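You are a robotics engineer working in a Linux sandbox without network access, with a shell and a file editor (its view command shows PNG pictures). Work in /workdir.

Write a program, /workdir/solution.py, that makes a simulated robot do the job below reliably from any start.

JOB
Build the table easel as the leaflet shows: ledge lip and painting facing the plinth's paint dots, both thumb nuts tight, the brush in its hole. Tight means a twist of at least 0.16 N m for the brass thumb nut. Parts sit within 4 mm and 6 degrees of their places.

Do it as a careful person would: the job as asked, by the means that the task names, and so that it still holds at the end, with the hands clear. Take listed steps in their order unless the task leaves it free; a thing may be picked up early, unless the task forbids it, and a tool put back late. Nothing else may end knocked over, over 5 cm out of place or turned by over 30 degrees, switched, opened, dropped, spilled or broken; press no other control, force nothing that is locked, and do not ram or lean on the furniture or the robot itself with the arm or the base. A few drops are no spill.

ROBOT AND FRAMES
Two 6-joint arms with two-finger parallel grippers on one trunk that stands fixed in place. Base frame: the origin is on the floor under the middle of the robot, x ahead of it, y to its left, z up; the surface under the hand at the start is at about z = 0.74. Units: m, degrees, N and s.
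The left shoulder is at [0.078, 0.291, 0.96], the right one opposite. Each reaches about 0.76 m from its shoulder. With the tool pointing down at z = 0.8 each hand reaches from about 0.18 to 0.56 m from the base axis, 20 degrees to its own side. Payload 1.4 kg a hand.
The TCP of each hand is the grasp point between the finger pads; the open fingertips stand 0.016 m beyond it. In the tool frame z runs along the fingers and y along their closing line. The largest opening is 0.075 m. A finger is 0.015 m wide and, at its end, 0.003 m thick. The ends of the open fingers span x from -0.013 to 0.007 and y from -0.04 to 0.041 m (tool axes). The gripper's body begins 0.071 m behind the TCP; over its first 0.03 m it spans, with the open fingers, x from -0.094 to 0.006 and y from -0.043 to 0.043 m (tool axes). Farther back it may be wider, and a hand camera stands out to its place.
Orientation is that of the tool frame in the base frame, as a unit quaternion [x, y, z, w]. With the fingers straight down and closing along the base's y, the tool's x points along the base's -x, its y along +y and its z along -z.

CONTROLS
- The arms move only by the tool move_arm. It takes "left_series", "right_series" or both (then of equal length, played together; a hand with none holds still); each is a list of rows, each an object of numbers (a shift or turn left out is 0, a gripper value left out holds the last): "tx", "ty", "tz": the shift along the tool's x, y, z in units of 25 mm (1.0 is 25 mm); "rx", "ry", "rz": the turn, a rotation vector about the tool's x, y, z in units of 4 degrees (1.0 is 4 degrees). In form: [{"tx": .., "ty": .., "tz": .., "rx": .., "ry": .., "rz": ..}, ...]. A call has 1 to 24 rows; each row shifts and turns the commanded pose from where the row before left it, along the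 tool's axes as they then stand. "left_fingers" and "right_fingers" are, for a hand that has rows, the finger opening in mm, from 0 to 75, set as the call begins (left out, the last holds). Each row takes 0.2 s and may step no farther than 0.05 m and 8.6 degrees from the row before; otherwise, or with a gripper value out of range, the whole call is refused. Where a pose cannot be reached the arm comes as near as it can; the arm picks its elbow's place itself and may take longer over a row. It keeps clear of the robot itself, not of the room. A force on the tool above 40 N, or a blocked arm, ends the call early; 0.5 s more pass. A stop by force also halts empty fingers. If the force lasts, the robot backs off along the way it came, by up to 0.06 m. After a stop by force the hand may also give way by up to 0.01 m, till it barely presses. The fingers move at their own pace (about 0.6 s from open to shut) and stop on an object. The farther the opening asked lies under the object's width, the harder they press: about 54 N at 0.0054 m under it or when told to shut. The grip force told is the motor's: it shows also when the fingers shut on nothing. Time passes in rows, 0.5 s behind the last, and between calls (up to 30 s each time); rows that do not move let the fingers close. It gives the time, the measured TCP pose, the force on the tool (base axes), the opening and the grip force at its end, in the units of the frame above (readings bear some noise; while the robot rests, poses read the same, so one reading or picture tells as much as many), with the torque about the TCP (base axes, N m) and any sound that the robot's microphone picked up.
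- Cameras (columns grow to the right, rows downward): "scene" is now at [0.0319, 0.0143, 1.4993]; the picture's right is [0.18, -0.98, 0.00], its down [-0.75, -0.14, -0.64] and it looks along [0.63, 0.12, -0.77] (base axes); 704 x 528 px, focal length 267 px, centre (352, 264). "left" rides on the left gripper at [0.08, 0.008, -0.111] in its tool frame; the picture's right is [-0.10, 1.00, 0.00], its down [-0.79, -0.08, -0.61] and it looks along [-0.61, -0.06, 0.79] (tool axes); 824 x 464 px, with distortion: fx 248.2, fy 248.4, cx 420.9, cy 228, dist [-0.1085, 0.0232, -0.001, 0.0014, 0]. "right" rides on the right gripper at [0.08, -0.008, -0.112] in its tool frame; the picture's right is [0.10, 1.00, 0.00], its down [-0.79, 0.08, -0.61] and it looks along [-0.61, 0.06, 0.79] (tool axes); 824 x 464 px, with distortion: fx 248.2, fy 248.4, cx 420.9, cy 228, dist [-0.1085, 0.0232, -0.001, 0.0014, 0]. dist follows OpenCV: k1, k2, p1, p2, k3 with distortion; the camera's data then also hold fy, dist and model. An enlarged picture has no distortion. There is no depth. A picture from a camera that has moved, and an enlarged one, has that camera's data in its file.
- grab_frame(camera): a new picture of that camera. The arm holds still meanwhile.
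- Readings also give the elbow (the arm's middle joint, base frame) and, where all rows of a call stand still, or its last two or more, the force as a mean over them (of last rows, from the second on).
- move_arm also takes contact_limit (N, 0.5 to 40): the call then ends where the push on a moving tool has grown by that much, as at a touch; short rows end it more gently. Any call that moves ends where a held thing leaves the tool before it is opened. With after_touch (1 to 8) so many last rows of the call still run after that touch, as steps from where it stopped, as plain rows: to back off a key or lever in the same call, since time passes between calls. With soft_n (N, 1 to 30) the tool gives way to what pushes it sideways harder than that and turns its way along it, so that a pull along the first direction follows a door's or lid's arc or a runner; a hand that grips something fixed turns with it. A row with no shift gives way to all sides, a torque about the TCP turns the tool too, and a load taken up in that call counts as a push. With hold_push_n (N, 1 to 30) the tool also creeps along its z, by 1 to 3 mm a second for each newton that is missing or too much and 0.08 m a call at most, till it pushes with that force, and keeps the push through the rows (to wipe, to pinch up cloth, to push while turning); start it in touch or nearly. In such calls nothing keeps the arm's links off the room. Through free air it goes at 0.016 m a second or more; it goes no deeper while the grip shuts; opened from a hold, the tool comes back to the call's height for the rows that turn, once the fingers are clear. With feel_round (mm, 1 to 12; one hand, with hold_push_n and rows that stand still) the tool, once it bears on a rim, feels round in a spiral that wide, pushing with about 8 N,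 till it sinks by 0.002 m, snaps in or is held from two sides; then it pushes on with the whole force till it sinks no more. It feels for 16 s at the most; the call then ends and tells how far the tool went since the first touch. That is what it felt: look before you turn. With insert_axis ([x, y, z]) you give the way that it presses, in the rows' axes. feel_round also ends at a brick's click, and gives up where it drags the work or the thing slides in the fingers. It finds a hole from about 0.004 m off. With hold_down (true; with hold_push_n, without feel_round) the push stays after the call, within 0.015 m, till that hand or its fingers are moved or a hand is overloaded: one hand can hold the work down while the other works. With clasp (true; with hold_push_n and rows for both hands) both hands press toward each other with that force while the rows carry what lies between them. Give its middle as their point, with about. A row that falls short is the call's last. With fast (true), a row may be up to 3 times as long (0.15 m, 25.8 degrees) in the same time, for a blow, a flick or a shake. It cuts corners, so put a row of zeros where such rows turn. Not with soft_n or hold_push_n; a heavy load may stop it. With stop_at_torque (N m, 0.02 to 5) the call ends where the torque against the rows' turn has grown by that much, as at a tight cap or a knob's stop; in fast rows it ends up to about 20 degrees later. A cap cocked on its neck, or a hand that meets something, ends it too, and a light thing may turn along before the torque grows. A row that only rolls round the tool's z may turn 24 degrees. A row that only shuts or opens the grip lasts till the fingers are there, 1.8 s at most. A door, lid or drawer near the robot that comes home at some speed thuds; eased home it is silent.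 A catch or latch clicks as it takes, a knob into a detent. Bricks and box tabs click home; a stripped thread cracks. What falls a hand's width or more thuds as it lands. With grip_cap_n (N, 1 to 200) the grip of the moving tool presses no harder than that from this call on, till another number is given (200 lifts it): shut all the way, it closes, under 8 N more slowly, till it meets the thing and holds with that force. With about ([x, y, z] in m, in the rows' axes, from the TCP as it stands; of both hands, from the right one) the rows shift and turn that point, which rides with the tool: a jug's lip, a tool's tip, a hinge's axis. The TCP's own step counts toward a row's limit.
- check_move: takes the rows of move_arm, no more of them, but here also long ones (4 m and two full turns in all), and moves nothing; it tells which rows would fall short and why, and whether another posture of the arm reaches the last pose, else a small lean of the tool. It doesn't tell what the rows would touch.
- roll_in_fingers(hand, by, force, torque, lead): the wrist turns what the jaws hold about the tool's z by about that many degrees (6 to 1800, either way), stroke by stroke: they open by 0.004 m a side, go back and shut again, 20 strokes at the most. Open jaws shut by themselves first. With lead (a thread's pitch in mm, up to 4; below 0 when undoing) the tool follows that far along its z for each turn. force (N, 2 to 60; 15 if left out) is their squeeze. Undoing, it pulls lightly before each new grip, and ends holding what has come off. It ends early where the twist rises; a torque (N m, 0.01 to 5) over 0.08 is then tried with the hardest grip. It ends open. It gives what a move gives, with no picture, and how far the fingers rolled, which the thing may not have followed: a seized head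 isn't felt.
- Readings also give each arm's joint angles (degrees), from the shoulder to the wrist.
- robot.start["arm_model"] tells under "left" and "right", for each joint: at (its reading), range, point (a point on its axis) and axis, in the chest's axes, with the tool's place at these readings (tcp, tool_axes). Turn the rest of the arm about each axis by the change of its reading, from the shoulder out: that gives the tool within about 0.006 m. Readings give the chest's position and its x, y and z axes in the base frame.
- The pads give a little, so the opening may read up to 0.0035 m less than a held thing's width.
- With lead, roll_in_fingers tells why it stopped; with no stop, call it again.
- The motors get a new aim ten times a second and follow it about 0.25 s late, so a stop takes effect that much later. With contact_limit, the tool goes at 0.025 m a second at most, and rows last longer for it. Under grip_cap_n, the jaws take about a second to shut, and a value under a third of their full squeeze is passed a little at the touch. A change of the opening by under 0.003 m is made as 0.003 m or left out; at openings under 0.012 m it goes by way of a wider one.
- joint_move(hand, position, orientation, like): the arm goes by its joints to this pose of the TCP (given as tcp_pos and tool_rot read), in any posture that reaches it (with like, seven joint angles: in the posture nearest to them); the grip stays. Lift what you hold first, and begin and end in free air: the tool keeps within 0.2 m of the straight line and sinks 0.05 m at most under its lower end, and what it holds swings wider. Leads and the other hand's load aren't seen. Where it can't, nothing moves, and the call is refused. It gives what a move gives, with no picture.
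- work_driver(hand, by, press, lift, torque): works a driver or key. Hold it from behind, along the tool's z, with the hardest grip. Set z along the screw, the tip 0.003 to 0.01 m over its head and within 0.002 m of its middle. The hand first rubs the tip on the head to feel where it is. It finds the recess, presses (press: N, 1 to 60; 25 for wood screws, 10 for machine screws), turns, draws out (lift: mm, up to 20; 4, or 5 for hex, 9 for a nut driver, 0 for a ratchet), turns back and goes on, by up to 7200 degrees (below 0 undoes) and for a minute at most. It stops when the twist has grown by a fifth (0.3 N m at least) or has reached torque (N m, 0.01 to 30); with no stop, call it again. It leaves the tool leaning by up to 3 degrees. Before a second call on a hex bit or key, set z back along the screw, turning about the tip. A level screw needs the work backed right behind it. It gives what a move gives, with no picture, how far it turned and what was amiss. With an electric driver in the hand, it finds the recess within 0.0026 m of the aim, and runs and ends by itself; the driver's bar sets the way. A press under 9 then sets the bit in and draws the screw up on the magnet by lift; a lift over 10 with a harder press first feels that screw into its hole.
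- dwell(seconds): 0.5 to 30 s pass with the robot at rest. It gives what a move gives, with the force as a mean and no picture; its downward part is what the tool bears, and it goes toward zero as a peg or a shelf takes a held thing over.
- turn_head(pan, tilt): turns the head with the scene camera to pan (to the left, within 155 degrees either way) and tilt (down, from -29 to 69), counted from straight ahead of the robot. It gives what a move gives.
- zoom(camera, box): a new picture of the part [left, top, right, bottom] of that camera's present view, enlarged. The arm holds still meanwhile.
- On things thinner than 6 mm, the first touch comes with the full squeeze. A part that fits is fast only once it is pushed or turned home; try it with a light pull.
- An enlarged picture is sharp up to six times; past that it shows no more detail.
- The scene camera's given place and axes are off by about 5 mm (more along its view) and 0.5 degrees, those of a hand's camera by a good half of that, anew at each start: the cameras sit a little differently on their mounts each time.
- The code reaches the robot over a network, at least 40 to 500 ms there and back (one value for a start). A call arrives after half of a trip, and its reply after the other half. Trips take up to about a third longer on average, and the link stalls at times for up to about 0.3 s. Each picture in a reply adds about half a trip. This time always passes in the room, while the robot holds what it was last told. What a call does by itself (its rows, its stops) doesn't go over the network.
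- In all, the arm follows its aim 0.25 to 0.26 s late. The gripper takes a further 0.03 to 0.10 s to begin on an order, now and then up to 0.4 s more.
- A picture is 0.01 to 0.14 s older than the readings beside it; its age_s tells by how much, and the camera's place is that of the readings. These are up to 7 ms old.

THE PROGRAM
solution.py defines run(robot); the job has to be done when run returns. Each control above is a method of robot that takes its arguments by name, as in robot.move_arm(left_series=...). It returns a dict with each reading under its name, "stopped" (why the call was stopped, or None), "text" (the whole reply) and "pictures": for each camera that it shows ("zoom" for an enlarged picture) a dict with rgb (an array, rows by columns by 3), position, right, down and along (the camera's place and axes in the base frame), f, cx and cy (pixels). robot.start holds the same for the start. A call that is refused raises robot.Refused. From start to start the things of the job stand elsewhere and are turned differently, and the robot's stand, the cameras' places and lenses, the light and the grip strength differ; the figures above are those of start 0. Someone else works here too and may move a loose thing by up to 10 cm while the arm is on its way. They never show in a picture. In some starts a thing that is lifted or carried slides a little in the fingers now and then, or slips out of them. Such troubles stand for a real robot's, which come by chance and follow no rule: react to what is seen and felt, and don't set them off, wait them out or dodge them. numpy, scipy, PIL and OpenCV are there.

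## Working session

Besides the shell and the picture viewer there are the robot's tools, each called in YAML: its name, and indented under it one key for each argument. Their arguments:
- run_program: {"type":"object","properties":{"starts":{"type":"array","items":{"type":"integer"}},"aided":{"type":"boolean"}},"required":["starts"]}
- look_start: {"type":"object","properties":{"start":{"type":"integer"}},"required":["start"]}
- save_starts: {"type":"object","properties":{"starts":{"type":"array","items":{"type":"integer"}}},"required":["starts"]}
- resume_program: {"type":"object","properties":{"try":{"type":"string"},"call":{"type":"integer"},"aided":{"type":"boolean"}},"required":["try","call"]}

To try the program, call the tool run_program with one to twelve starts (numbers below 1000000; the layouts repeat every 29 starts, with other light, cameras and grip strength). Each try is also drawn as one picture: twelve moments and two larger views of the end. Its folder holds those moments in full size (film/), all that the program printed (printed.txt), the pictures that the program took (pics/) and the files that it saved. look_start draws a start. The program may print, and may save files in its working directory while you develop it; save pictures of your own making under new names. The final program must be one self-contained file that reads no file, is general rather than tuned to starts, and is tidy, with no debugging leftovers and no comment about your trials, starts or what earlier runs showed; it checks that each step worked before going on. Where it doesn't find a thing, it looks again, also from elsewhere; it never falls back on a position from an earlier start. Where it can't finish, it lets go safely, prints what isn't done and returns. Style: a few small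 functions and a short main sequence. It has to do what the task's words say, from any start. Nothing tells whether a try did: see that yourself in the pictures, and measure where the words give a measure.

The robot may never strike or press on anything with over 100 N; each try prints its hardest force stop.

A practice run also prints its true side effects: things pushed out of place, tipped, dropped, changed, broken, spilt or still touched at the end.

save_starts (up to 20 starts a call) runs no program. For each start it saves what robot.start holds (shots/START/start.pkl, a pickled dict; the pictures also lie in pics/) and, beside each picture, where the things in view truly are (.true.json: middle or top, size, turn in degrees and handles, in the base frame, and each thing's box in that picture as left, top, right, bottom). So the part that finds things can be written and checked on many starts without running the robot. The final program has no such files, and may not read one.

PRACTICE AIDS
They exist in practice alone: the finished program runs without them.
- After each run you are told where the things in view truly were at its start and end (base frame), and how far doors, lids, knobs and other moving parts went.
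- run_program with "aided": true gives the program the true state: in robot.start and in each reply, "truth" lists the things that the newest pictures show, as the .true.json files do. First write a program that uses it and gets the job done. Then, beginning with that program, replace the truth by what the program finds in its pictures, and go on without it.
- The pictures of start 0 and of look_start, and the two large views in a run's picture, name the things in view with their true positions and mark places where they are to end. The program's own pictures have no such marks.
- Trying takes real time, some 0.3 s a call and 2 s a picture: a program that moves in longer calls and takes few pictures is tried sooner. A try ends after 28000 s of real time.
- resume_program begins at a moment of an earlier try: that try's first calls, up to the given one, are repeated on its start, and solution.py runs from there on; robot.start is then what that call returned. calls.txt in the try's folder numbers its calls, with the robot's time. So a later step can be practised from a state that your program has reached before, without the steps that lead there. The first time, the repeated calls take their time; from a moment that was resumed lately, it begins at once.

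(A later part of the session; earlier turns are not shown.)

```bash
cd /workdir && cat src/e_arm.py src/f_plan.py
```

```text
# ---------------------------------------------------------------- arms

LIMITS = np.array([[-148, -88, 2, -88, 2, -118], [173, 118, 175, 88, 178, 118]], float)
UPPER_ARM, FOREARM, WRIST, HAND = 264.0, np.array([-60.0, 0, 245]), 74.0, np.array([44, 0, 166.4])
STIFFNESS = np.array([80, 80, 80, 10, 10, 10]) * 1000 * np.radians(1) ** 2
LAG = np.array([0.35, 0.65, 0.6, 0.6, 0.3, 0.35])  # how far friction holds a moving joint behind its aim
ROW_UNITS = np.array([25] * 3 + [4] * 3)
MOST_DROOP = np.array([12] * 3 + [1.5] * 3)
WRIST_SHIFT = np.array([[4.2, 0, -0.77], [0, 2.9, 0], [0, -0.77, 0]])  # what the arm makes up for a degree's wrist error


def frames(side, q):
    """Upper arm, forearm, wrist and tool at joint angles q, seen from the shoulder."""
    upper = turn('z', side * q[..., 0]) @ shift(20) @ turn('y', q[..., 1])
    fore = upper @ shift(z=UPPER_ARM) @ turn('y', q[..., 2])
    wrist = fore @ shift(*FOREARM) @ turn('y', q[..., 3])
    hand = wrist @ shift(z=WRIST) @ turn('x', side * (q[..., 4] - 90)) @ turn('z', side * q[..., 5])
    return [upper, fore, wrist, hand @ shift(*HAND)]


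def joint_angles(side, T):
    """The joint angles for tool poses T, seen from the shoulder. Out of reach, the elbow's angle is too small."""
    x, y, z = np.moveaxis(T[..., :3, 3] - T[..., :3, :3] @ HAND, -1, 0)
    azimuth, fore, bend = np.arctan2(y, x), norm(FOREARM), np.arctan2(-FOREARM[0], FOREARM[2])
    M = turn('z', -np.degrees(azimuth)) @ T
    pitch = np.arctan2(M[..., 0, 2], M[..., 2, 2]) % (2 * np.pi)
    r, z = np.hypot(x, y) - 20 - WRIST * np.sin(pitch), z - WRIST * np.cos(pitch)
    stretch = (r * r + z * z - UPPER_ARM ** 2 - fore ** 2) / (2 * UPPER_ARM * fore)
    elbow = np.arccos(np.clip(stretch, -1, 1))
    shoulder = np.arctan2(r, z) - np.arctan2(fore * np.sin(elbow), UPPER_ARM + fore * np.cos(elbow))
    swing, roll = -np.arcsin(np.clip(M[..., 1, 2], -1, 1)), np.arctan2(M[..., 1, 0], M[..., 1, 1])
    return np.degrees(np.stack([side * azimuth, shoulder, elbow + bend, pitch - shoulder - elbow - bend,
                                side * swing + np.pi / 2, side * roll], -1))


def margin(q):
    """How many degrees the joints keep from their ends, and the arm from being stretched out or folded up."""
    elbow = np.minimum(q[..., 2] - 28, 158 - q[..., 2] - 0.45 * q[..., 3])
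    return np.minimum(np.minimum(q - LIMITS[0], LIMITS[1] - q).min(-1), elbow)


def weight_on_joints(q):
    upper, fore, hand = np.moveaxis(np.sin(np.radians(np.cumsum(q[..., 1:4], -1) - [0, 14, 0])), -1, 0)
    wrist = hand * (0.08 + 0.065 * np.sin(np.radians(q[..., 4])))
    return np.stack([0 * wrist, wrist + 0.45 * fore + 0.87 * upper, wrist + 0.45 * fore, wrist, 0 * wrist, 0 * wrist], -1)


def joint_response(side, q):
    """How many degrees the joints turn for each mm that the tool is shifted, damped near the stretched arm."""
    upper, fore, wrist, tool = frames(side, q)
    hinges = np.stack([upper * 0 + UP, upper, fore, wrist] + [tool @ shift(*-HAND)] * 2, -3)
    axes = np.stack([side * hinges[..., 0, :3, 2], upper[..., :3, 1], fore[..., :3, 1], wrist[..., :3, 1],
                     side * wrist[..., :3, 0], side * tool[..., :3, 2]], -2)
    moves = np.concatenate([np.cross(axes, tool[..., None, :3, 3] - hinges[..., :3, 3]) / 1000, axes], -1)
    return np.degrees(np.linalg.solve(moves @ np.swapaxes(moves, -1, -2) + 0.018 ** 2 * np.eye(6), moves[..., :3])) / 1000


def camera_pose(picture):
    axes = np.transpose([picture['right'], picture['down'], picture['along']])
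    return pose(np.multiply(picture['position'], 1000), Rotation.from_matrix(axes))


class Arm:
    """An arm whose true pose differs from its readings by errors that the belief learns."""

    def __init__(self, robot, name):
        self.robot, self.name, self.side = robot, name, 1 if name == 'right' else -1
        self.shoulder, self.slots = shift(60, -300 * self.side, 960), belief.claim(24)
        self.reply, self.held, self.opening, self.droop = robot.start, None, 75, np.zeros(6)
        self.aim = self.reading()
        self.q = joint_angles(self.side, self.aim)
        self.mount = inv(self.shoulder @ self.aim) @ camera_pose(robot.start['pictures'][name])
        self.camera = Thing(name)
        self.forget()

    def forget(self):
        shoulder, joints, sag, offset, passing = [2] * 3 + [0.6] * 3, [0.4] * 3 + [4, 2, 2.5], [0.7] * 3, [2] * 3, [0.12] * 6
        belief.fade(self.slots, 0, np.diag(np.square(shoulder + joints + sag + offset + passing)))
        self.camera.put(self.pose() @ self.mount, [2.5, 2.5, 4, 0.3, 0.3, 0.3], self)

    def reading(self):
        place, quaternion = self.reply[self.name + '_tcp_pos'], self.reply[self.name + '_tool_rot']
        return inv(self.shoulder) @ pose(np.multiply(place, 1000), Rotation.from_quat(quaternion))

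    def width(self):
        return self.reply[self.name + '_width'] * 1000

    def torque(self):
        """The twist about the vertical with which the tool is held back when it turns clockwise."""
        return self.reply[self.name + '_moment'][2]

    def _errors(self, q, state=None):
        """The shoulder's true pose, the errors of the joints, and the shift of the tool that is part of them."""
        e = (belief.x if state is None else state)[..., self.slots]
        sag = weight_on_joints(q) * e[..., [12, 12, 13, 14, 14, 14]]
        offset = e[..., 9:12] @ WRIST_SHIFT * [1, self.side, 1] + e[..., 15:18]
        bent = (joint_response(self.side, q) @ offset[..., None])[..., 0]
        return self.shoulder @ twist(e[..., :6]), e[..., 6:12] + e[..., 18:] + sag + bent, offset

    def links(self, q, state=None):
        shoulder, offsets, _ = self._errors(q, state)
        return [shoulder @ T for T in frames(self.side, q + offsets)]

    def pose(self, state=None):
        return self.links(self.q, state)[-1]

    def solve(self, T):
        """The joint readings at which the tool truly stands at T, and their margin."""
        shoulder, _, offset = self._errors(self.q)
        wanted, back = np.reshape(inv(shoulder) @ T, (-1, 4, 4)), shift(*-offset)
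        plain = joint_angles(self.side, back @ wanted)
        q = plain - belief.x[self.slots[6:12]]
        room, left = margin(q), np.flatnonzero(margin(q) > -12)
        for _ in range(8):
            true = q[left] + self._errors(q[left])[1]
            got = frames(self.side, true)[-1]
            miss = norm((got - wanted[left])[:, :3] * [100, 100, 100, 1], axis=(1, 2))
            room[left] = np.minimum(np.minimum(margin(q[left]), margin(true)), 30 - 20 * miss)
            q[left] += np.clip(plain[left] - joint_angles(self.side, back @ got), -8, 8)
            left = left[(miss > 0.3) & (margin(q[left]) > -8)]
            if not len(left):
                break
        return q.reshape(T.shape[:-2] + (6,)), room.reshape(T.shape[:-2])

    def bodies(self, q, opening=None):
        """The arm's shapes with their poses at joint readings q, without what it holds."""
        opening = self.opening if opening is None else opening
        return list(zip(LINKS + [hand_shape(round(opening))], self.links(q)))

    def note(self, q):
        keep = np.exp(-norm(q - self.q) / 40)
        belief.fade(self.slots[18:], keep, np.eye(6) * 0.12 ** 2 * (1 - keep ** 2))
        self.q = q

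    def call(self, aim, rows, **options):
        self.reply = self.robot.move_arm(**{self.name + '_series': rows}, **options)
        self.note(np.array(self.reply[self.name + '_joint angles'])[[0, 1, 3, 4, 5, 6]])
        stop = self.reply['stopped']
        if not stop and norm((self.reading() - aim)[:3, 3]) > 15:
            stop = next((f'is {key[key.index("out of reach"):]}' for key in self.reply if 'out of reach' in key), None)
        self.aim = self.reading() if stop else aim
        if stop and 'torque grew' not in stop:
            raise (Trouble if self.reply['stopped'] else NoWay)(f'the {self.name} arm {stop}')

    def bends(self, path):
        """How many degrees the joints' errors change from step to step. They follow at about one degree a row."""
        return abs(np.diff(self._errors(path)[1], axis=0)).max(1)

    def send(self, path, **options):
        """Aims the joints at each entry of path in turn."""
        aims, tools = [self.aim], frames(self.side, path)[-1]
        tools[:, :3, :3] = twist(self.droop)[:3, :3] @ tools[:, :3, :3]
        for aim, bend in zip(shift(*self.droop[:3]) @ tools, self.bends(np.vstack([self.q, path]))):
            move = untwist(inv(aims[-1]) @ aim)
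            aims.extend(between(aims[-1], aim, int(max(norm(move[:3]) / 48, norm(move[3:]) / 8.3, bend)) + 1))
        for part in np.array_split(aims[1:], (len(aims) + 22) // 24):
            reached, rows = self.aim, []
            for aim in part:
                row = (untwist(inv(reached) @ aim) / ROW_UNITS).round(2)
                reached = reached @ twist(row * ROW_UNITS)
                rows.append(dict(zip(('tx', 'ty', 'tz', 'rx', 'ry', 'rz'), row.tolist())))
            self.call(reached, rows, **options)
            if self.reply['stopped']:
                break

    def trace(self, path, force=(0, 0, 0), tip=UP, **options):
        """Goes through the joint angles, aiming ahead by the friction and by the force that the tip is to exert."""
        tips = (frames(self.side, path[:, None] + np.eye(7, 6, -1) * 0.01)[-1] @ tip)[..., :3, 3]
        give = ((tips[:, 1:] - tips[:, :1]) / 0.01 * np.reshape(force, (-1, 1, 3))).sum(-1) / STIFFNESS
        aims = path + give + LAG * np.tanh(np.diff(np.vstack([self.q, path]), axis=0) / 0.08)
        self.send(np.vstack([aims, aims[-1]]), **options)

    def follow(self, corners, step=36, **options):
        """Goes by straight lines in the joints, at most step mm a row, easing in and out."""
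        corners = np.vstack([self.q, corners])
        fine = np.vstack([np.linspace(a, b, 200 // len(corners) + 2) for a, b in zip(corners, corners[1:])])
        tools = frames(self.side, fine)[-1]
        moves = untwist(inv(tools[:-1]) @ tools[1:])
        rows = np.max([norm(moves[:, :3], axis=1) / step, norm(moves[:, 3:], axis=1) / 7, self.bends(fine) / 0.85], 0)
        way = np.r_[0, np.cumsum(rows)]
        pace = np.r_[0.5, np.ones(int(way[-1])), 0.5]
        marks = np.cumsum(pace) / pace.sum() * way[-1]
        self.trace(np.transpose([np.interp(marks, way, joint) for joint in fine.T]), **options)

    def joints(self, poses):
        q, room = self.solve(poses)
        if room.min() < -2:
            raise Trouble(f'out of reach of the {self.name} arm')
        return q

    def line(self, T, step=15, **options):
        """Goes straight to T."""
        self.follow(self.joints(between(self.pose(), T, 8)), step, **options)

    def settle(self, T, within=0.9, weights=(1, 1, 0.3), tip=UP):
        """Comes down on T afresh till friction leaves the tip, a pose in the tool, close to its place."""
        for _ in range(5):
            if norm(((self.pose() - T) @ tip)[:3, 3] * weights) < within:
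                break
            path = self.joints(shift(z=np.array([5.0, 10, 8, 5, 2, 0])) @ T)
            self.trace(path)
            got = self.pose()
            lack = np.r_[(T - got)[:3, 3], untwist(T @ inv(got))[3:]]
            if norm(lack[:3]) > 14 or norm(lack[3:]) > 2.2:
                break
            self.droop = np.clip(self.droop + 0.6 * lack, -MOST_DROOP, MOST_DROOP)

    def relax(self):
        """Stops pushing on whatever the tool touches."""
        self.trace(self.q[None])

    def fingers(self, opening, force=200.0):
        self.call(self.aim, [{}], grip_cap_n=force, **{self.name + '_fingers': float(opening)})
        self.opening = max(opening, self.width())

    def grips(self, width):
        return abs(self.width() - width) < 4


# ---------------------------------------------------------------- planning

def clearance(moving, fixed, enough=20.0):
    """For each of a row of placings, how far the moving bodies keep from the fixed ones."""
    def inside(shape, poses, other):
        middle, radius = (shape.low + shape.high) / 2, norm(shape.high - shape.low) / 2
        near = np.flatnonzero((gaps > -3) & (other.distance(apply(poses, middle[None])[:, 0]) < radius + enough))
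        for rows in np.array_split(near, len(near) // 200 + 1):
            points = apply(poses[rows], shape.points)
            close = ((points > other.low - enough) & (points < other.high + enough)).all(-1)
            np.minimum.at(gaps, rows[np.nonzero(close)[0]], other.distance(points[close]))

    gaps = np.full(len(moving[0][1]), enough)
    for other, T in fixed:
        for shape, poses in moving[::-1]:
            if shape is not LINKS[0] or other is SHAPES['room']:
                inside(shape, inv(T) @ poses, other)
                if other.spacing < 20:
                    inside(other, inv(poses) @ T, shape)
    return gaps


def route(arm, goal, fixed):
    """Corners, in joint angles, of a way to goal on which the arm and what it holds keep clear."""
    def gaps(q):
        bodies = arm.bodies(q)
        if arm.held:
            bodies.append((arm.held.shape, bodies[-1][1] @ inv(arm.pose()) @ arm.held.pose()))
        return clearance(bodies, fixed, 30.0)

    def wanted(q):
        return np.minimum(25, np.minimum(*[gap - 1 + 0.6 * abs(q - end).max(1) for gap, end in zip(at_ends, ends)]))

    def vias(end, other):
        """The end itself, and free places above it, nearer the robot, and round about."""
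        raised, room = arm.solve(shift(*box((0, -70), [0], (25, 60, 110, 170, 240)).T) @ arm.links(end)[-1])
        swung = rng.normal([0, -0.5, -0.2, 0.3, 0, 0], [0.3, 0.4, 0.5, 0.5, 0.3, 0.3], (24, 6))
        swung = end + np.linspace(5, 60, 24)[:, None] * swung + rng.uniform(0, 0.4, (24, 1)) * (other - end)
        q = np.vstack([raised[room > 3], np.clip(swung, LIMITS[0] + [8, 45, 45, 5, 12, 5], LIMITS[1] - 10)])
        return [tuple(joints) for joints in [end, *q[(gaps(q) > wanted(q)) & (margin(q) > 0)]]]

    @functools.cache
    def lack(a, b):
        q = np.linspace(a, b, int(abs(np.subtract(a, b)).max() / 2.5) + 2)
        return max(0, (wanted(q) - gaps(q)).max())

    ends, best = np.array([arm.q, goal]), (14, None)
    at_ends = gaps(ends)
    ways = [(tuple(arm.q), a, b, tuple(goal)) for a, b in itertools.product(vias(*ends), vias(*ends[::-1]))]
    ways.sort(key=lambda way: norm(np.diff(way, axis=0) * [1, 1, 1, 0.7, 0.6, 0.25], axis=1).sum())
    for way in ways:
        legs = (way[:2], way[2:], way[1:3])
        if all(lack(*leg) < best[0] for leg in legs):
            best = max(lack(*leg) for leg in legs), way
        if best[0] < 0.5 or lack.cache_info().currsize > 250:
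            break
    if best[1] is None:
        raise NoWay(f'no free way for the {arm.name} arm')
    return np.array(best[1][1:])


class Grasps:
    """The ways to hold a part: tool poses in its frame, with a cost each. Fingers that are set askew turn the part."""

    def __init__(self, kind, width, points, headings, tilts, skews=(0,), shies=(8,)):
        self.width, self.opening = width, min(75, width + 20)
        rows = list(itertools.product(enumerate(points), headings, tilts, shies))
        held = np.array([shift(*p) @ pointing(heading, tilt)[0] @ shift(z=-shy) for (_, p), heading, tilt, shy in rows])
        cost = np.array([0.3 * rank + abs(tilt) / 90 + (shy - shies[0]) / 3 for (rank, _), _, tilt, shy in rows])
        fits = clearance([(hand_shape(self.opening), held)], [(SHAPES[kind], UP)]) > 4
        self.held, self.skew = np.tile(held[fits], (len(skews), 1, 1)), np.repeat(skews, fits.sum())
        self.taken, self.cost = self.held.copy(), np.tile(cost[fits], len(skews)) + abs(self.skew) / 6
        self.taken[:, :3, :3] = (turn('z', self.skew) @ self.held)[:, :3, :3]
        if kind == 'spacer':  # either end may count as its top
            steep = lean(self.held) < 140
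            self.taken = np.vstack([self.taken, turn('x', 180) @ self.taken[steep]])
            self.held, self.skew, self.cost = (np.concatenate([a, a[steep]]) for a in (self.held, self.skew, self.cost))
        lying = RESTS[kind][0][0]
        lowest = apply(lying @ self.held, hand_shape(width).corners)[..., 2].min(1)
        self.undercut = np.maximum(0, apply(lying, SHAPES[kind].corners)[:, 2].min() - lowest)


ALL_ROUND, SQUARE, ALONG = range(0, 360, 15), range(0, 360, 90), (-90, 90)
OFFSETS = (0, 15, -15, 30, -30)
GRASPS = {
    'upright': Grasps('upright', 16, [(0, 0, z) for z in (20, 35, 0, -20)], SQUARE, range(40, 101, 5), shies=(4, 11)),
    'spacer': Grasps('spacer', 30, [(0, 0, 1), (0, 0, 5)], SQUARE, range(-70, 81, 5), (0, 15, -15, 30, -30)),
    'ledge': Grasps('ledge', 54, [(-10.6, y, 2) for y in OFFSETS], ALONG, range(-40, 51, 5)),
    'clamp bar': Grasps('clamp bar', 32, [(0, y, 1) for y in OFFSETS], ALONG, range(-40, 51, 5), shies=(8, 11)),
    'rail': Grasps('rail', 24, [(0, y, 1) for y in OFFSETS], ALONG, range(-40, 51, 5), shies=(8, 12.5)),
    'canvas': Grasps('canvas', 12, [(0, y, 30) for y in (0, 20, -20, 40, -40)], ALONG, range(-40, 91, 10),
                     (0, 8, -8, 16, -16, 24, -24)),
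    'nut': Grasps('nut', 28, [(0, 0, 2.5)], ALL_ROUND, range(-70, 71, 7), shies=(10, 13)),
    'brush': Grasps('brush', 12, [(0, 0, 10), (0, 0, -10)], ALL_ROUND, range(20, 91, 10), shies=(4, 11.5)),
}


def backed_off(T, distance=45.0):
    """Tool poses drawn back and up."""
    way = [0, 0, 1] - T[..., :3, 2]
    return shift(*np.moveaxis(distance * way / norm(way, axis=-1, keepdims=True), -1, 0)) @ T


def strain(arm, stages, opening, fixed, wanted=True, spare=0):
    """The cost of standing at a series of stages, each a row of tool poses: infinite where the arm cannot."""
    solved = [arm.solve(T) for T in stages]
    room = np.min([room for _, room in solved], 0)
    cost = np.where((room > 2 + spare) & wanted, np.maximum(0, 12 - room) ** 2 / 60, np.inf)
    for q, _ in solved:
        left = np.isfinite(cost)
        if left.any():
            gaps = clearance(arm.bodies(q[left], opening), fixed, 8.0)
            cost[left] += np.where(gaps > 0.5 + spare, np.maximum(0, 5 - gaps) ** 2 / 15, np.inf)
    return cost


def pick_costs(arm, kind, T, fixed):
    """For each grasp, the cost of taking up or setting down a part that lies at T."""
    grasps = GRASPS[kind]
    tools = T @ grasps.taken
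    stages = [tools, backed_off(tools), backed_off(tools, 20), shift(z=35) @ tools]
    return grasps.cost + strain(arm, stages, grasps.opening, fixed)


def place_costs(arm, kind, seat, held, fixed, spare=0):
    """For each tool pose in the part, the best way to lower it to its seat: cost, turn and height of letting go."""
    fitting = FITTINGS[kind]
    tools, back = np.unique(products(fitting.turns, held).round(3) + 0, axis=0, return_inverse=True)
    cost, lowest, going = np.zeros(len(tools)), np.full(len(tools), np.inf), np.ones(len(tools), bool)
    for height in np.linspace(fitting.depth + 15, 0, int(fitting.depth / 12) + 3):
        here = strain(arm, [shift(z=height) @ seat @ tools], GRASPS[kind].width + 10, fixed, going, spare)
        going &= np.isfinite(here)
        cost[going], lowest[going] = np.maximum(cost, here)[going], height
    cost = np.where(lowest <= fitting.slide, cost + lowest / 25 + 3 * (lowest > 78), np.inf)
    back = back.reshape(len(fitting.turns), -1)
    best = cost[back].argmin(0)
    chosen = back[best, np.arange(len(held))]
    return cost[chosen], fitting.turns[best], lowest[chosen]


class Fitting:
    """How a part goes in, at places and a height on the plinth. Above its seat it comes clear of everything at
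    depth, and meets the rims of other things at the heights of the mouths.
    It may be left to slide the last part of the way."""

    def __init__(self, places, height, depth, mouths, slide, symmetry):
        self.seats, self.depth, self.mouths, self.slide = [shift(*p, height) for p in places], depth, mouths, slide
        self.turns = turn('z', np.arange(symmetry) * 360 / symmetry)


POSTS, MIDDLE = [(POST_X, POST_Y), (POST_X, -POST_Y)], [(POST_X, 0)]
FITTINGS = {'upright': Fitting(POSTS, 83, 20, {'plinth': 20}, 0, 4), 'spacer': Fitting(POSTS, 12, 186, {'upright': 164}, 110, 4),
            'ledge': Fitting(MIDDLE, 32, 162, {'upright': 140}, 100, 1), 'canvas': Fitting(MIDDLE, 82, 12, {'ledge': 8}, 0, 1),
            'clamp bar': Fitting(MIDDLE, 135, 58, {'upright': 37, 'canvas': 5}, 0, 2),
            'rail': Fitting(MIDDLE, 165, 26, {'upright': 26}, 0, 2), 'nut': Fitting(POSTS, 185, 9, {'rail': 9}, 0, 24),
            'brush': Fitting([BRUSH_HOLE], 47.5, 20, {'plinth': 20}, 0, 24)}
```

```bash
cd /workdir && cat src/g_bench.py src/h_skills.py
```

```text
# ---------------------------------------------------------------- looking

PARTS = ['canvas', 'brush', 'clamp bar', 'ledge', 'rail', 'upright', 'upright', 'spacer', 'spacer', 'nut', 'nut']
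PARK = {'left': shift(280, 480, 1120) @ pointing(35, 65)[0], 'right': shift(300, -360, 1120) @ pointing(-10, 65)[0]}
NUDGED = np.array([1.0, 1.0, 0, 0, 0, 0.4])
WHOLE_TABLE = (480, 50)


def flat(T, height):
    return shift(T[0, 3], T[1, 3], height) @ turn('z', yaw(T))


class Bench:
    """The robot, the things before it, and the ways of looking at them."""

    def __init__(self, robot):
        self.robot, self.arms = robot, [Arm(robot, 'left'), Arm(robot, 'right')]
        self.lenses = {name: Lens(picture) for name, picture in robot.start['pictures'].items()}
        self.head = Thing('scene').put(camera_pose(robot.start['pictures']['scene']), [5, 5, 8, 0.5, 0.5, 0.5])
        self.plinth, self.room, self.parts = Thing('plinth'), Thing('room'), [Thing(kind) for kind in PARTS]
        self.things = [self.plinth, Thing('deck').put(UP, np.zeros(6))] + self.parts

    def other(self, arm):
        return self.arms[arm is self.arms[0]]

    def bodies(self, *but):
        """The shapes and poses of all that is known, but for the given things and arms."""
        things = [(t.shape, t.pose()) for t in self.things if t.known and t not in but]
        return things + [body for arm in self.arms if arm not in but for body in arm.bodies(arm.q)]

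    def screens(self, thing):
        """What may hide the thing from a camera, each with a margin."""
        return [(shape, T, 12 if shape in LINKS else 1 if shape in SHAPES.values() else 2.5)
                for shape, T in self.bodies(thing) if shape is not SHAPES['room']]

    def look(self, camera, *things, points=None):
        """A new picture, enlarged to show the things or the points."""
        if things:
            points = np.vstack([apply(thing.pose(), thing.shape.points) for thing in things])
        if points is None:
            picture = self.robot.grab_frame(camera=camera.kind)['pictures'][camera.kind]
        else:
            box = self.lenses[camera.kind].box(apply(inv(camera.pose()), points))
            picture = self.robot.zoom(camera=camera.kind, box=box)['pictures']['zoom']
        arm = camera.parent
        if arm:
            arm.note(joint_angles(arm.side, inv(arm.shoulder) @ camera_pose(picture) @ inv(arm.mount)))
        return View(picture, camera)

    def observe(self, thing, view, enough=0.5, tries=2):
        """Corrects the belief by where the thing shows in the view. Only the plinth calibrates the robot."""
        robot = np.concatenate([self.head.slots] + [np.r_[arm.slots[:18], arm.camera.slots] for arm in self.arms])
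        expected, H = belief.predict(view.camera, thing)
        doubt, screens, best = H @ belief.P @ H.T + spread([0.3] * 6), self.screens(thing), (0,)
        for _ in range(tries):
            best = max(best, sighting(view, thing, expected, doubt, screens), key=lambda seen: seen[0])
            if best[0] > enough + 0.25:
                break
        return best[0] > enough and belief.update(view.camera, thing, *best[1:], [] if thing is self.plinth else robot)

    def see(self, thing, camera):
        return self.observe(thing, self.look(camera, thing))

    def go(self, arm, q):
        arm.follow(route(arm, q, self.bodies(arm, arm.held)), 24 if arm.held else 36)

    def park(self, *arms):
        for arm in arms:
            q = arm.solve(PARK[arm.name])[0]
            if abs(q - arm.q).max() > 8:
                self.go(arm, q)

    def tiles(self):
        return [self.look(self.head, points=box((170, 790), (y - 240, y + 240), [TABLE + 20]))
                for y in (-340, -80, 180, 460)]

    def find(self, things, views):
        for thing in things:
            search(thing, views, WHOLE_TABLE, 620, self.screens(thing), 0.6)

    def lookouts(self, last):
        """Ever more pictures, each with the middle and reach of what it shows: near the last place first."""
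        for arm in self.arms:
            if norm(arm.pose()[:3, 3] - last) < 130 and not arm.held:
                yield [self.look(arm.camera)], last, 130
        self.park(*self.arms)
        yield [self.look(self.head, points=box((-150, 150), (-150, 150), [0]) + [*last[:2], TABLE + 20])], last, 170
        yield self.tiles(), WHOLE_TABLE, 620
        regions = box((360, 600), self.plinth.pose()[1, 3] + np.array([-440, -220, 0, 220, 440]), [TABLE + 18])
        for middle in sorted(regions, key=lambda middle: norm(middle - last)):
            arm = self.arms[int(middle[1] < 0)]
            self.park(self.other(arm))
            if not arm.held and self.watch(arm, middle + box(*[np.linspace(-110, 110, 5)] * 2, [0]), steep=0.95):
                yield [self.look(arm.camera)], middle, 200

    def locate(self, thing):
        """Looks for a thing that is not where it was thought to be."""
        for views, middle, reach in self.lookouts(thing.pose()[:3, 3]):
            if search(thing, views, middle, reach, self.screens(thing), 0.64) > 0.64:
                return thing
        raise Trouble(f'the {thing.kind} was not found')

    def mind_plinth(self):
        """Checks where the plinth stands, since it is loose on the table."""
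        self.plinth.loosen(NUDGED)
        if not self.see(self.plinth, self.head):
            self.park(*self.arms)
            self.plinth.loosen(6 * NUDGED)
            if not self.see(self.plinth, self.head):
                self.locate(self.plinth)

    def survey(self):
        """Finds the plinth, the parts and what else stands on the table."""
        self.park(*self.arms)
        views = self.tiles()
        self.find([self.plinth], views)
        if not self.plinth.known:
            self.locate(self.plinth)
        self.plinth.put(flat(self.plinth.pose(), TABLE + 26), [20, 20, 0, 0, 0, 3])
        self.see(self.plinth, self.head)
        self.things.append(self.room.put(flat(self.plinth.pose(), TABLE), np.zeros(6)))
        belief.table_front = self.plinth.pose()[0, 3] - 235
        self.find(self.parts[:2], views)
        whole, (canvas, brush) = self.look(self.head), self.parts[:2]
        for kind, anchor, sigma in (('bar board', canvas, (4, 4, 2)), ('upright board', brush, (4, 4, 5)),
                                    ('leaflet', self.plinth, (25, 40, 8))):
            if anchor.known:
                T = flat(anchor.pose(), TABLE) @ shift(295 * (kind == 'leaflet'))
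                T[:3, :3] = (anchor if anchor is canvas else self.plinth).pose()[:3, :3]
                self.things.append(Thing(kind).put(flat(T, TABLE), [*sigma[:2], 0, 0, 0, sigma[2]]))
                self.observe(self.things[-1], whole, 0.45, 4)
        self.find(self.parts[2:], views)

    def viewpoints(self, arm, points, bodies):
        """Joint angles from which the hand's camera faces the points, its place there, and the share of them it sees."""
        azimuth, slope, far, roll, up, aside = rng.uniform([0, 105, 170, 0, 14, -25], [360, 170, 420, 360, 28, 25], (5000, 6)).T
        cameras = (shift(*points.mean(0)) @ turn('z', azimuth) @ turn('y', slope) @ shift(z=-far)
                   @ turn('z', roll) @ turn('x', -up) @ turn('y', aside))
        q, room = arm.solve(cameras @ inv(arm.mount))
        usable = np.flatnonzero(room > 8)[:300]
        usable = usable[clearance(arm.bodies(q[usable]), bodies, 50.0) > 45]
        q, cameras, lens = q[usable], cameras[usable], self.lenses[arm.name]
        pixels = lens.pixels(apply(inv(cameras), points))
        seen = lens.holds(pixels, 10) & (pixels[..., 1] < 0.42 * lens.size[1])
        for shape, T in bodies:
            for i, point in enumerate(apply(inv(T), points)):
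                seen[:, i] &= ~shape.hides(point, apply(inv(T), cameras[:, :3, 3]), 8 * (shape in LINKS))
        return q, cameras[:, :3, 3], seen.mean(1)

    def watch(self, arm, points, across=None, coming=(), steep=0.6):
        """Brings the free hand to where it sees the points, if possible across the line of sight of another eye.
        It keeps away from bodies that are still coming."""
        q, eyes, share = self.viewpoints(arm, points, self.bodies(arm) + list(coming))
        rays = eyes - points.mean(0)
        far = norm(rays, axis=1)
        costs = -3 * share / (share.max(initial=0) + 0.01) + far / 500 + abs(q - arm.q).max(1) / 300 + abs(rays[:, 2] / far - steep)
        if across is not None:
            other = across - points.mean(0)
            costs += 1.5 * (rays @ other / far / norm(other)) ** 2
        for joints in q[np.argsort(costs)[:4]]:
            with contextlib.suppress(NoWay):
                self.go(arm, joints)
                return True
        return False

    def calibrate(self, arm):
        """Learns the arm's errors from pictures of the plinth, taken in postures far apart from each other."""
        self.mind_plinth()
        arm.forget()
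        arm.fingers(75)
        q, _, share = self.viewpoints(arm, apply(self.plinth.pose(), level(square(0, 0, 50, 85), 3)), self.bodies(arm))
        q = q[(share >= min(np.median(share), 0.75)) & (q[:, 2] > 60)]
        chosen = list(q[np.argsort(abs(q[:, 5]))[:1]])
        while len(chosen) < min(8, len(q)):
            chosen.append(q[norm((q[:, None] - chosen) * [1, 1, 1, 1, 1, 0.4], axis=-1).min(1).argmax()])
        good = 0
        for joints in sorted(chosen, key=lambda joints: joints[5]):
            with contextlib.suppress(NoWay):
                self.go(arm, joints)
                self.robot.dwell(seconds=3 if good < 2 else 0.5)
                good += self.observe(self.plinth, self.look(arm.camera), 0.6, 10)
        self.park(arm)
        if good < 4 or not self.see(self.plinth, self.head):
            raise Trouble(f'the {arm.name} hand could not be calibrated')


# ---------------------------------------------------------------- taking up and setting down

IN_HAND = np.array([1.5, 0.4, 1.5, 0.8, 1.5, 0.8])  # how a part may lie when it is gripped, in the tool's axes
SLID = np.array([5, 0.3, 5, 0.6, 7, 0.6])  # and how it may slide in the fingers later
WORK_X = 365.0  # the plinth is drawn this near, to bring the whole easel within reach


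def room_for(shape, way, margin):
    low, high = np.sort(apply(way, shape.corners), 0)[[0, -1]] + [[-margin], [margin]]
    return Shape(12).solid(box((low[0], high[0]), (low[1], high[1]), (3, 60)))


class Handler(Bench):
    def choose(self, thing, seat=None, T=None):
        """The cost, arm and grasp that are best for taking the thing from where it lies, or from T, to a seat."""
        plans, fixed = [], self.bodies(thing, *self.arms)
        for arm in self.arms:
            costs = pick_costs(arm, thing.kind, thing.pose() if T is None else T, fixed)
            usable = np.flatnonzero(np.isfinite(costs))
            if seat is None:
                costs += GRASPS[thing.kind].undercut
            elif len(usable):
                held = GRASPS[thing.kind].held[usable]
                costs[usable] += place_costs(arm, thing.kind, self.plinth.pose() @ seat, held, fixed)[0]
            plans.append((costs.min(), arm, costs.argmin()))
        return min(plans, key=lambda plan: plan[0])

    def pick(self, thing, seat=None):
        """Takes the thing up, if possible in a way that suits the seat. Gives the arm that holds it."""
        cost, arm, grasp = self.choose(thing, seat)
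        if np.isinf(cost):
            cost, arm, grasp = self.choose(thing)
        if np.isinf(cost):
            self.make_room(thing)
            return self.pick(thing, seat)
        grasps = GRASPS[thing.kind]
        self.park(self.other(arm))
        arm.fingers(grasps.opening)
        self.go(arm, arm.joints(backed_off(thing.pose() @ grasps.taken[grasp])))
        thing.loosen(2 * NUDGED)
        for distance in (20, 0):
            if not self.see(thing, arm.camera):
                thing.lose()
                self.locate(thing)
                raise Trouble(f'the {thing.kind} was not where it had been')
            tool = backed_off(thing.pose() @ grasps.taken[grasp], distance)
            arm.line(tool, 8)
        arm.settle(tool, 2, [1, 1, 1])
        arm.fingers(0, 10.0 if grasps.skew[grasp] else 200.0)
        if not -4 < arm.width() - grasps.width < 4 + abs(grasps.skew[grasp]) / 2:
            arm.fingers(grasps.opening)
            thing.loosen(10 * NUDGED)
            raise Trouble(f'the {thing.kind} was not gripped')
        lying = inv(arm.pose()) @ thing.pose() @ grasps.taken[grasp]
        arm.held = thing.put(arm.pose() @ shift(lying[0, 3], 0, lying[2, 3]) @ inv(grasps.held[grasp]), IN_HAND, arm)
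        lifted = shift(z=35) @ arm.pose()
        if grasps.skew[grasp]:
            with contextlib.suppress(Trouble):
                arm.line(shift(z=-15) @ lifted, 6)
            arm.fingers(0)
        arm.line(lifted, 6)
        self.check_grip(arm)
        return arm

    def make_room(self, thing):
        """Moves away the loose part that keeps the hands from the thing."""
        for other in self.parts:
            if other.known and other.seat is None and 0 < norm((other.pose() - thing.pose())[:3, 3]) < 200:
                other.known = False
                helps = np.isfinite(self.choose(thing)[0])
                other.known = True
                if helps and np.isfinite(self.choose(other)[0]):
                    return self.set_down(self.pick(other), keep_free=[(room_for(thing.shape, UP, 70), thing.pose())])
        self.fetch(thing)

    def fetch(self, thing):
        """Hooks the shut fingertips behind a thing that cannot be gripped where it lies, and draws it away."""
        def hooks(way):
            corners = apply(thing.pose(), thing.shape.corners)
            tip = corners.mean(0) + way * (((corners - corners.mean(0)) @ way).max() + 10)
            return shift(*tip[:2], corners[:, 2].min() + 7) @ postures @ shift(z=-16)

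        fixed, plans = self.bodies(thing, *self.arms), []
        postures = products(pointing(ALL_ROUND, range(0, 66, 8)), turn('z', [0, 90, -90, 110, -110]))
        for arm, way in itertools.product(self.arms, turn('z', np.arange(-90, 91, 22.5))[:, :3, 0]):
            lane = shift(*np.outer(-way, np.arange(10, 71, 10))) @ shift(z=4) @ thing.pose()
            pull = 10 * np.cumprod(clearance([(thing.shape, lane)], fixed, 2.0) > 0).sum()
            if pull >= 30:
                tools, far = hooks(way), norm(apply(inv(arm.shoulder) @ lane[0], np.zeros((1, 3))))
                costs = strain(arm, [shift(z=35) @ tools, tools, shift(*-pull * way) @ tools], 0, fixed,
                               abs(postures[:, :3, 1] @ way) > 0.7 * abs(postures[:, :3, 0] @ way))
                plans.append((costs.min() + far / 5 - pull / 30, arm, way, pull, costs.argmin()))
        cost, arm, way, pull, best = min(plans, key=lambda plan: plan[0], default=[np.inf] * 5)
        if np.isfinite(cost):
            self.park(self.other(arm))
            arm.fingers(0)
            self.go(arm, arm.joints(shift(z=35) @ hooks(way)[best]))
            self.see(thing, arm.camera)
            arm.settle(hooks(way)[best], 3, [1, 1, 1])
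            arm.line(shift(*-pull * way) @ hooks(way)[best], 5)
            arm.line(shift(*5 * way) @ shift(z=45) @ arm.pose())
        thing.lose()
        raise Trouble(f'the {thing.kind} was out of reach')

    def holds(self, arm):
        return arm.held is not None and arm.grips(GRASPS[arm.held.kind].width)

    def check_grip(self, arm):
        """Looks at how the part lies in the fingers, and feels whether it is still there."""
        if not self.holds(arm):
            raise Trouble(f'the {arm.held.kind} slipped out of the fingers')
        view = self.look(arm.camera, arm.held)
        for size in (0.2, 1, 2):
            arm.held.loosen(size * SLID)
            if self.observe(arm.held, view):
                break

    def release(self, arm):
        thing = arm.held
        arm.relax()
        arm.fingers(GRASPS[thing.kind].width + 14)
        arm.held = None
        return thing.put(thing.pose(), [2, 2, 2, 1, 1, 3])

    def withdraw(self, arm):
        """Draws the empty hand back by the freest way."""
        T = arm.pose()
        ways = np.array([backed_off(T, 50), T @ shift(z=-50), shift(z=50) @ T])
        stages = [T @ twist(part * untwist(inv(T) @ ways)) for part in (0.4, 0.7, 1)]
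        solved = [arm.solve(stage) for stage in stages]
        merit = sum(clearance(arm.bodies(q), self.bodies(arm), 6.0) + np.minimum(room, 0) * 3 for q, room in solved)
        q, room = arm.solve(between(T, ways[merit.argmax()], 8))
        if room[0] > -2:
            arm.follow(q[np.cumprod(room > -2, dtype=bool)], 8)

    def free_spots(self, thing, fixed):
        """Poses in which the thing would lie on the table or on a board, with room around it."""
        way = RESTS[thing.kind][0][0]
        low, high = np.sort(apply(way, thing.shape.corners), 0)[[0, -1]]
        x, y, angle = rng.uniform([200, -450, 0], [600, 650, 360], (1500, 3)).T
        spots = shift(x, y, TABLE + rng.choice([0, 8], len(x))) @ turn('z', angle)
        below = apply(spots, box((low[0] - 8, high[0] + 8), (low[1] - 8, high[1] + 8), [-3]))
        borne = np.any([(shape.distance(apply(inv(T), below)) < 0).all(1) for shape, T in fixed], 0)
        spots = spots[borne & (below[..., 0].min(1) > belief.table_front + 15)]
        return spots[clearance([(room_for(thing.shape, way, 18), spots)], fixed, 2.0) > 0] @ shift(z=-low[2]) @ way

    def set_down(self, arm, seat=None, keep_free=()):
        """Lays the held part on a free spot, if possible one from which it can be taken to its seat."""
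        thing, fixed = arm.held, self.bodies(arm.held, *self.arms)
        spots = self.free_spots(thing, fixed + list(keep_free))
        if thing.kind == 'brush':
            fingers = inv(thing.own())[:3, 2]
            spots = spots @ turn('z', -90 - np.degrees(np.arctan2(fingers[1], fingers[0])))
        tools = spots @ inv(thing.own())
        gaps = np.maximum(0, 1.5 + apply(spots, thing.shape.corners)[..., 2].min(1)
                          - apply(tools, hand_shape(GRASPS[thing.kind].width).corners)[..., 2].min(1))
        tools = shift(z=gaps) @ tools
        costs = strain(arm, [tools, backed_off(tools), shift(z=35) @ tools], GRASPS[thing.kind].width + 14, fixed)
        costs += norm(spots[:, :2, 3] - [WORK_X, self.plinth.pose()[1, 3]], axis=1) / 100
        ranked = np.argsort(costs)[:min(25, np.isfinite(costs).sum())]
        if not len(ranked):
            raise Trouble(f'there is no room to set the {thing.kind} down')
        best = next((i for i in ranked if seat is None or np.isfinite(self.choose(thing, seat, spots[i])[0])), ranked[0])
        spot = spots[best]
        self.park(self.other(arm))
        self.go(arm, arm.joints(shift(z=35) @ tools[best]))
        self.check_grip(arm)
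        arm.line(shift(z=gaps[best] - 4) @ spot @ inv(thing.own()), 4)
        self.release(arm).put(shift(*thing.pose()[:2, 3] - spot[:2, 3]) @ spot, [2, 2, 2, 1, 1, 3])
        self.withdraw(arm)

    def recover(self):
        """Frees the hands after a step that did not work."""
        for arm in self.arms:
            if self.holds(arm):
                self.set_down(arm)
            elif arm.held:
                self.release(arm).lose()
            elif 5 < arm.width() < 35 and arm.reply[arm.name + '_grip_force'] > 3:
                arm.fingers(arm.opening + 14)
            if clearance(arm.bodies(arm.q[None]), self.bodies(arm))[0] < 12:
                self.withdraw(arm)
```

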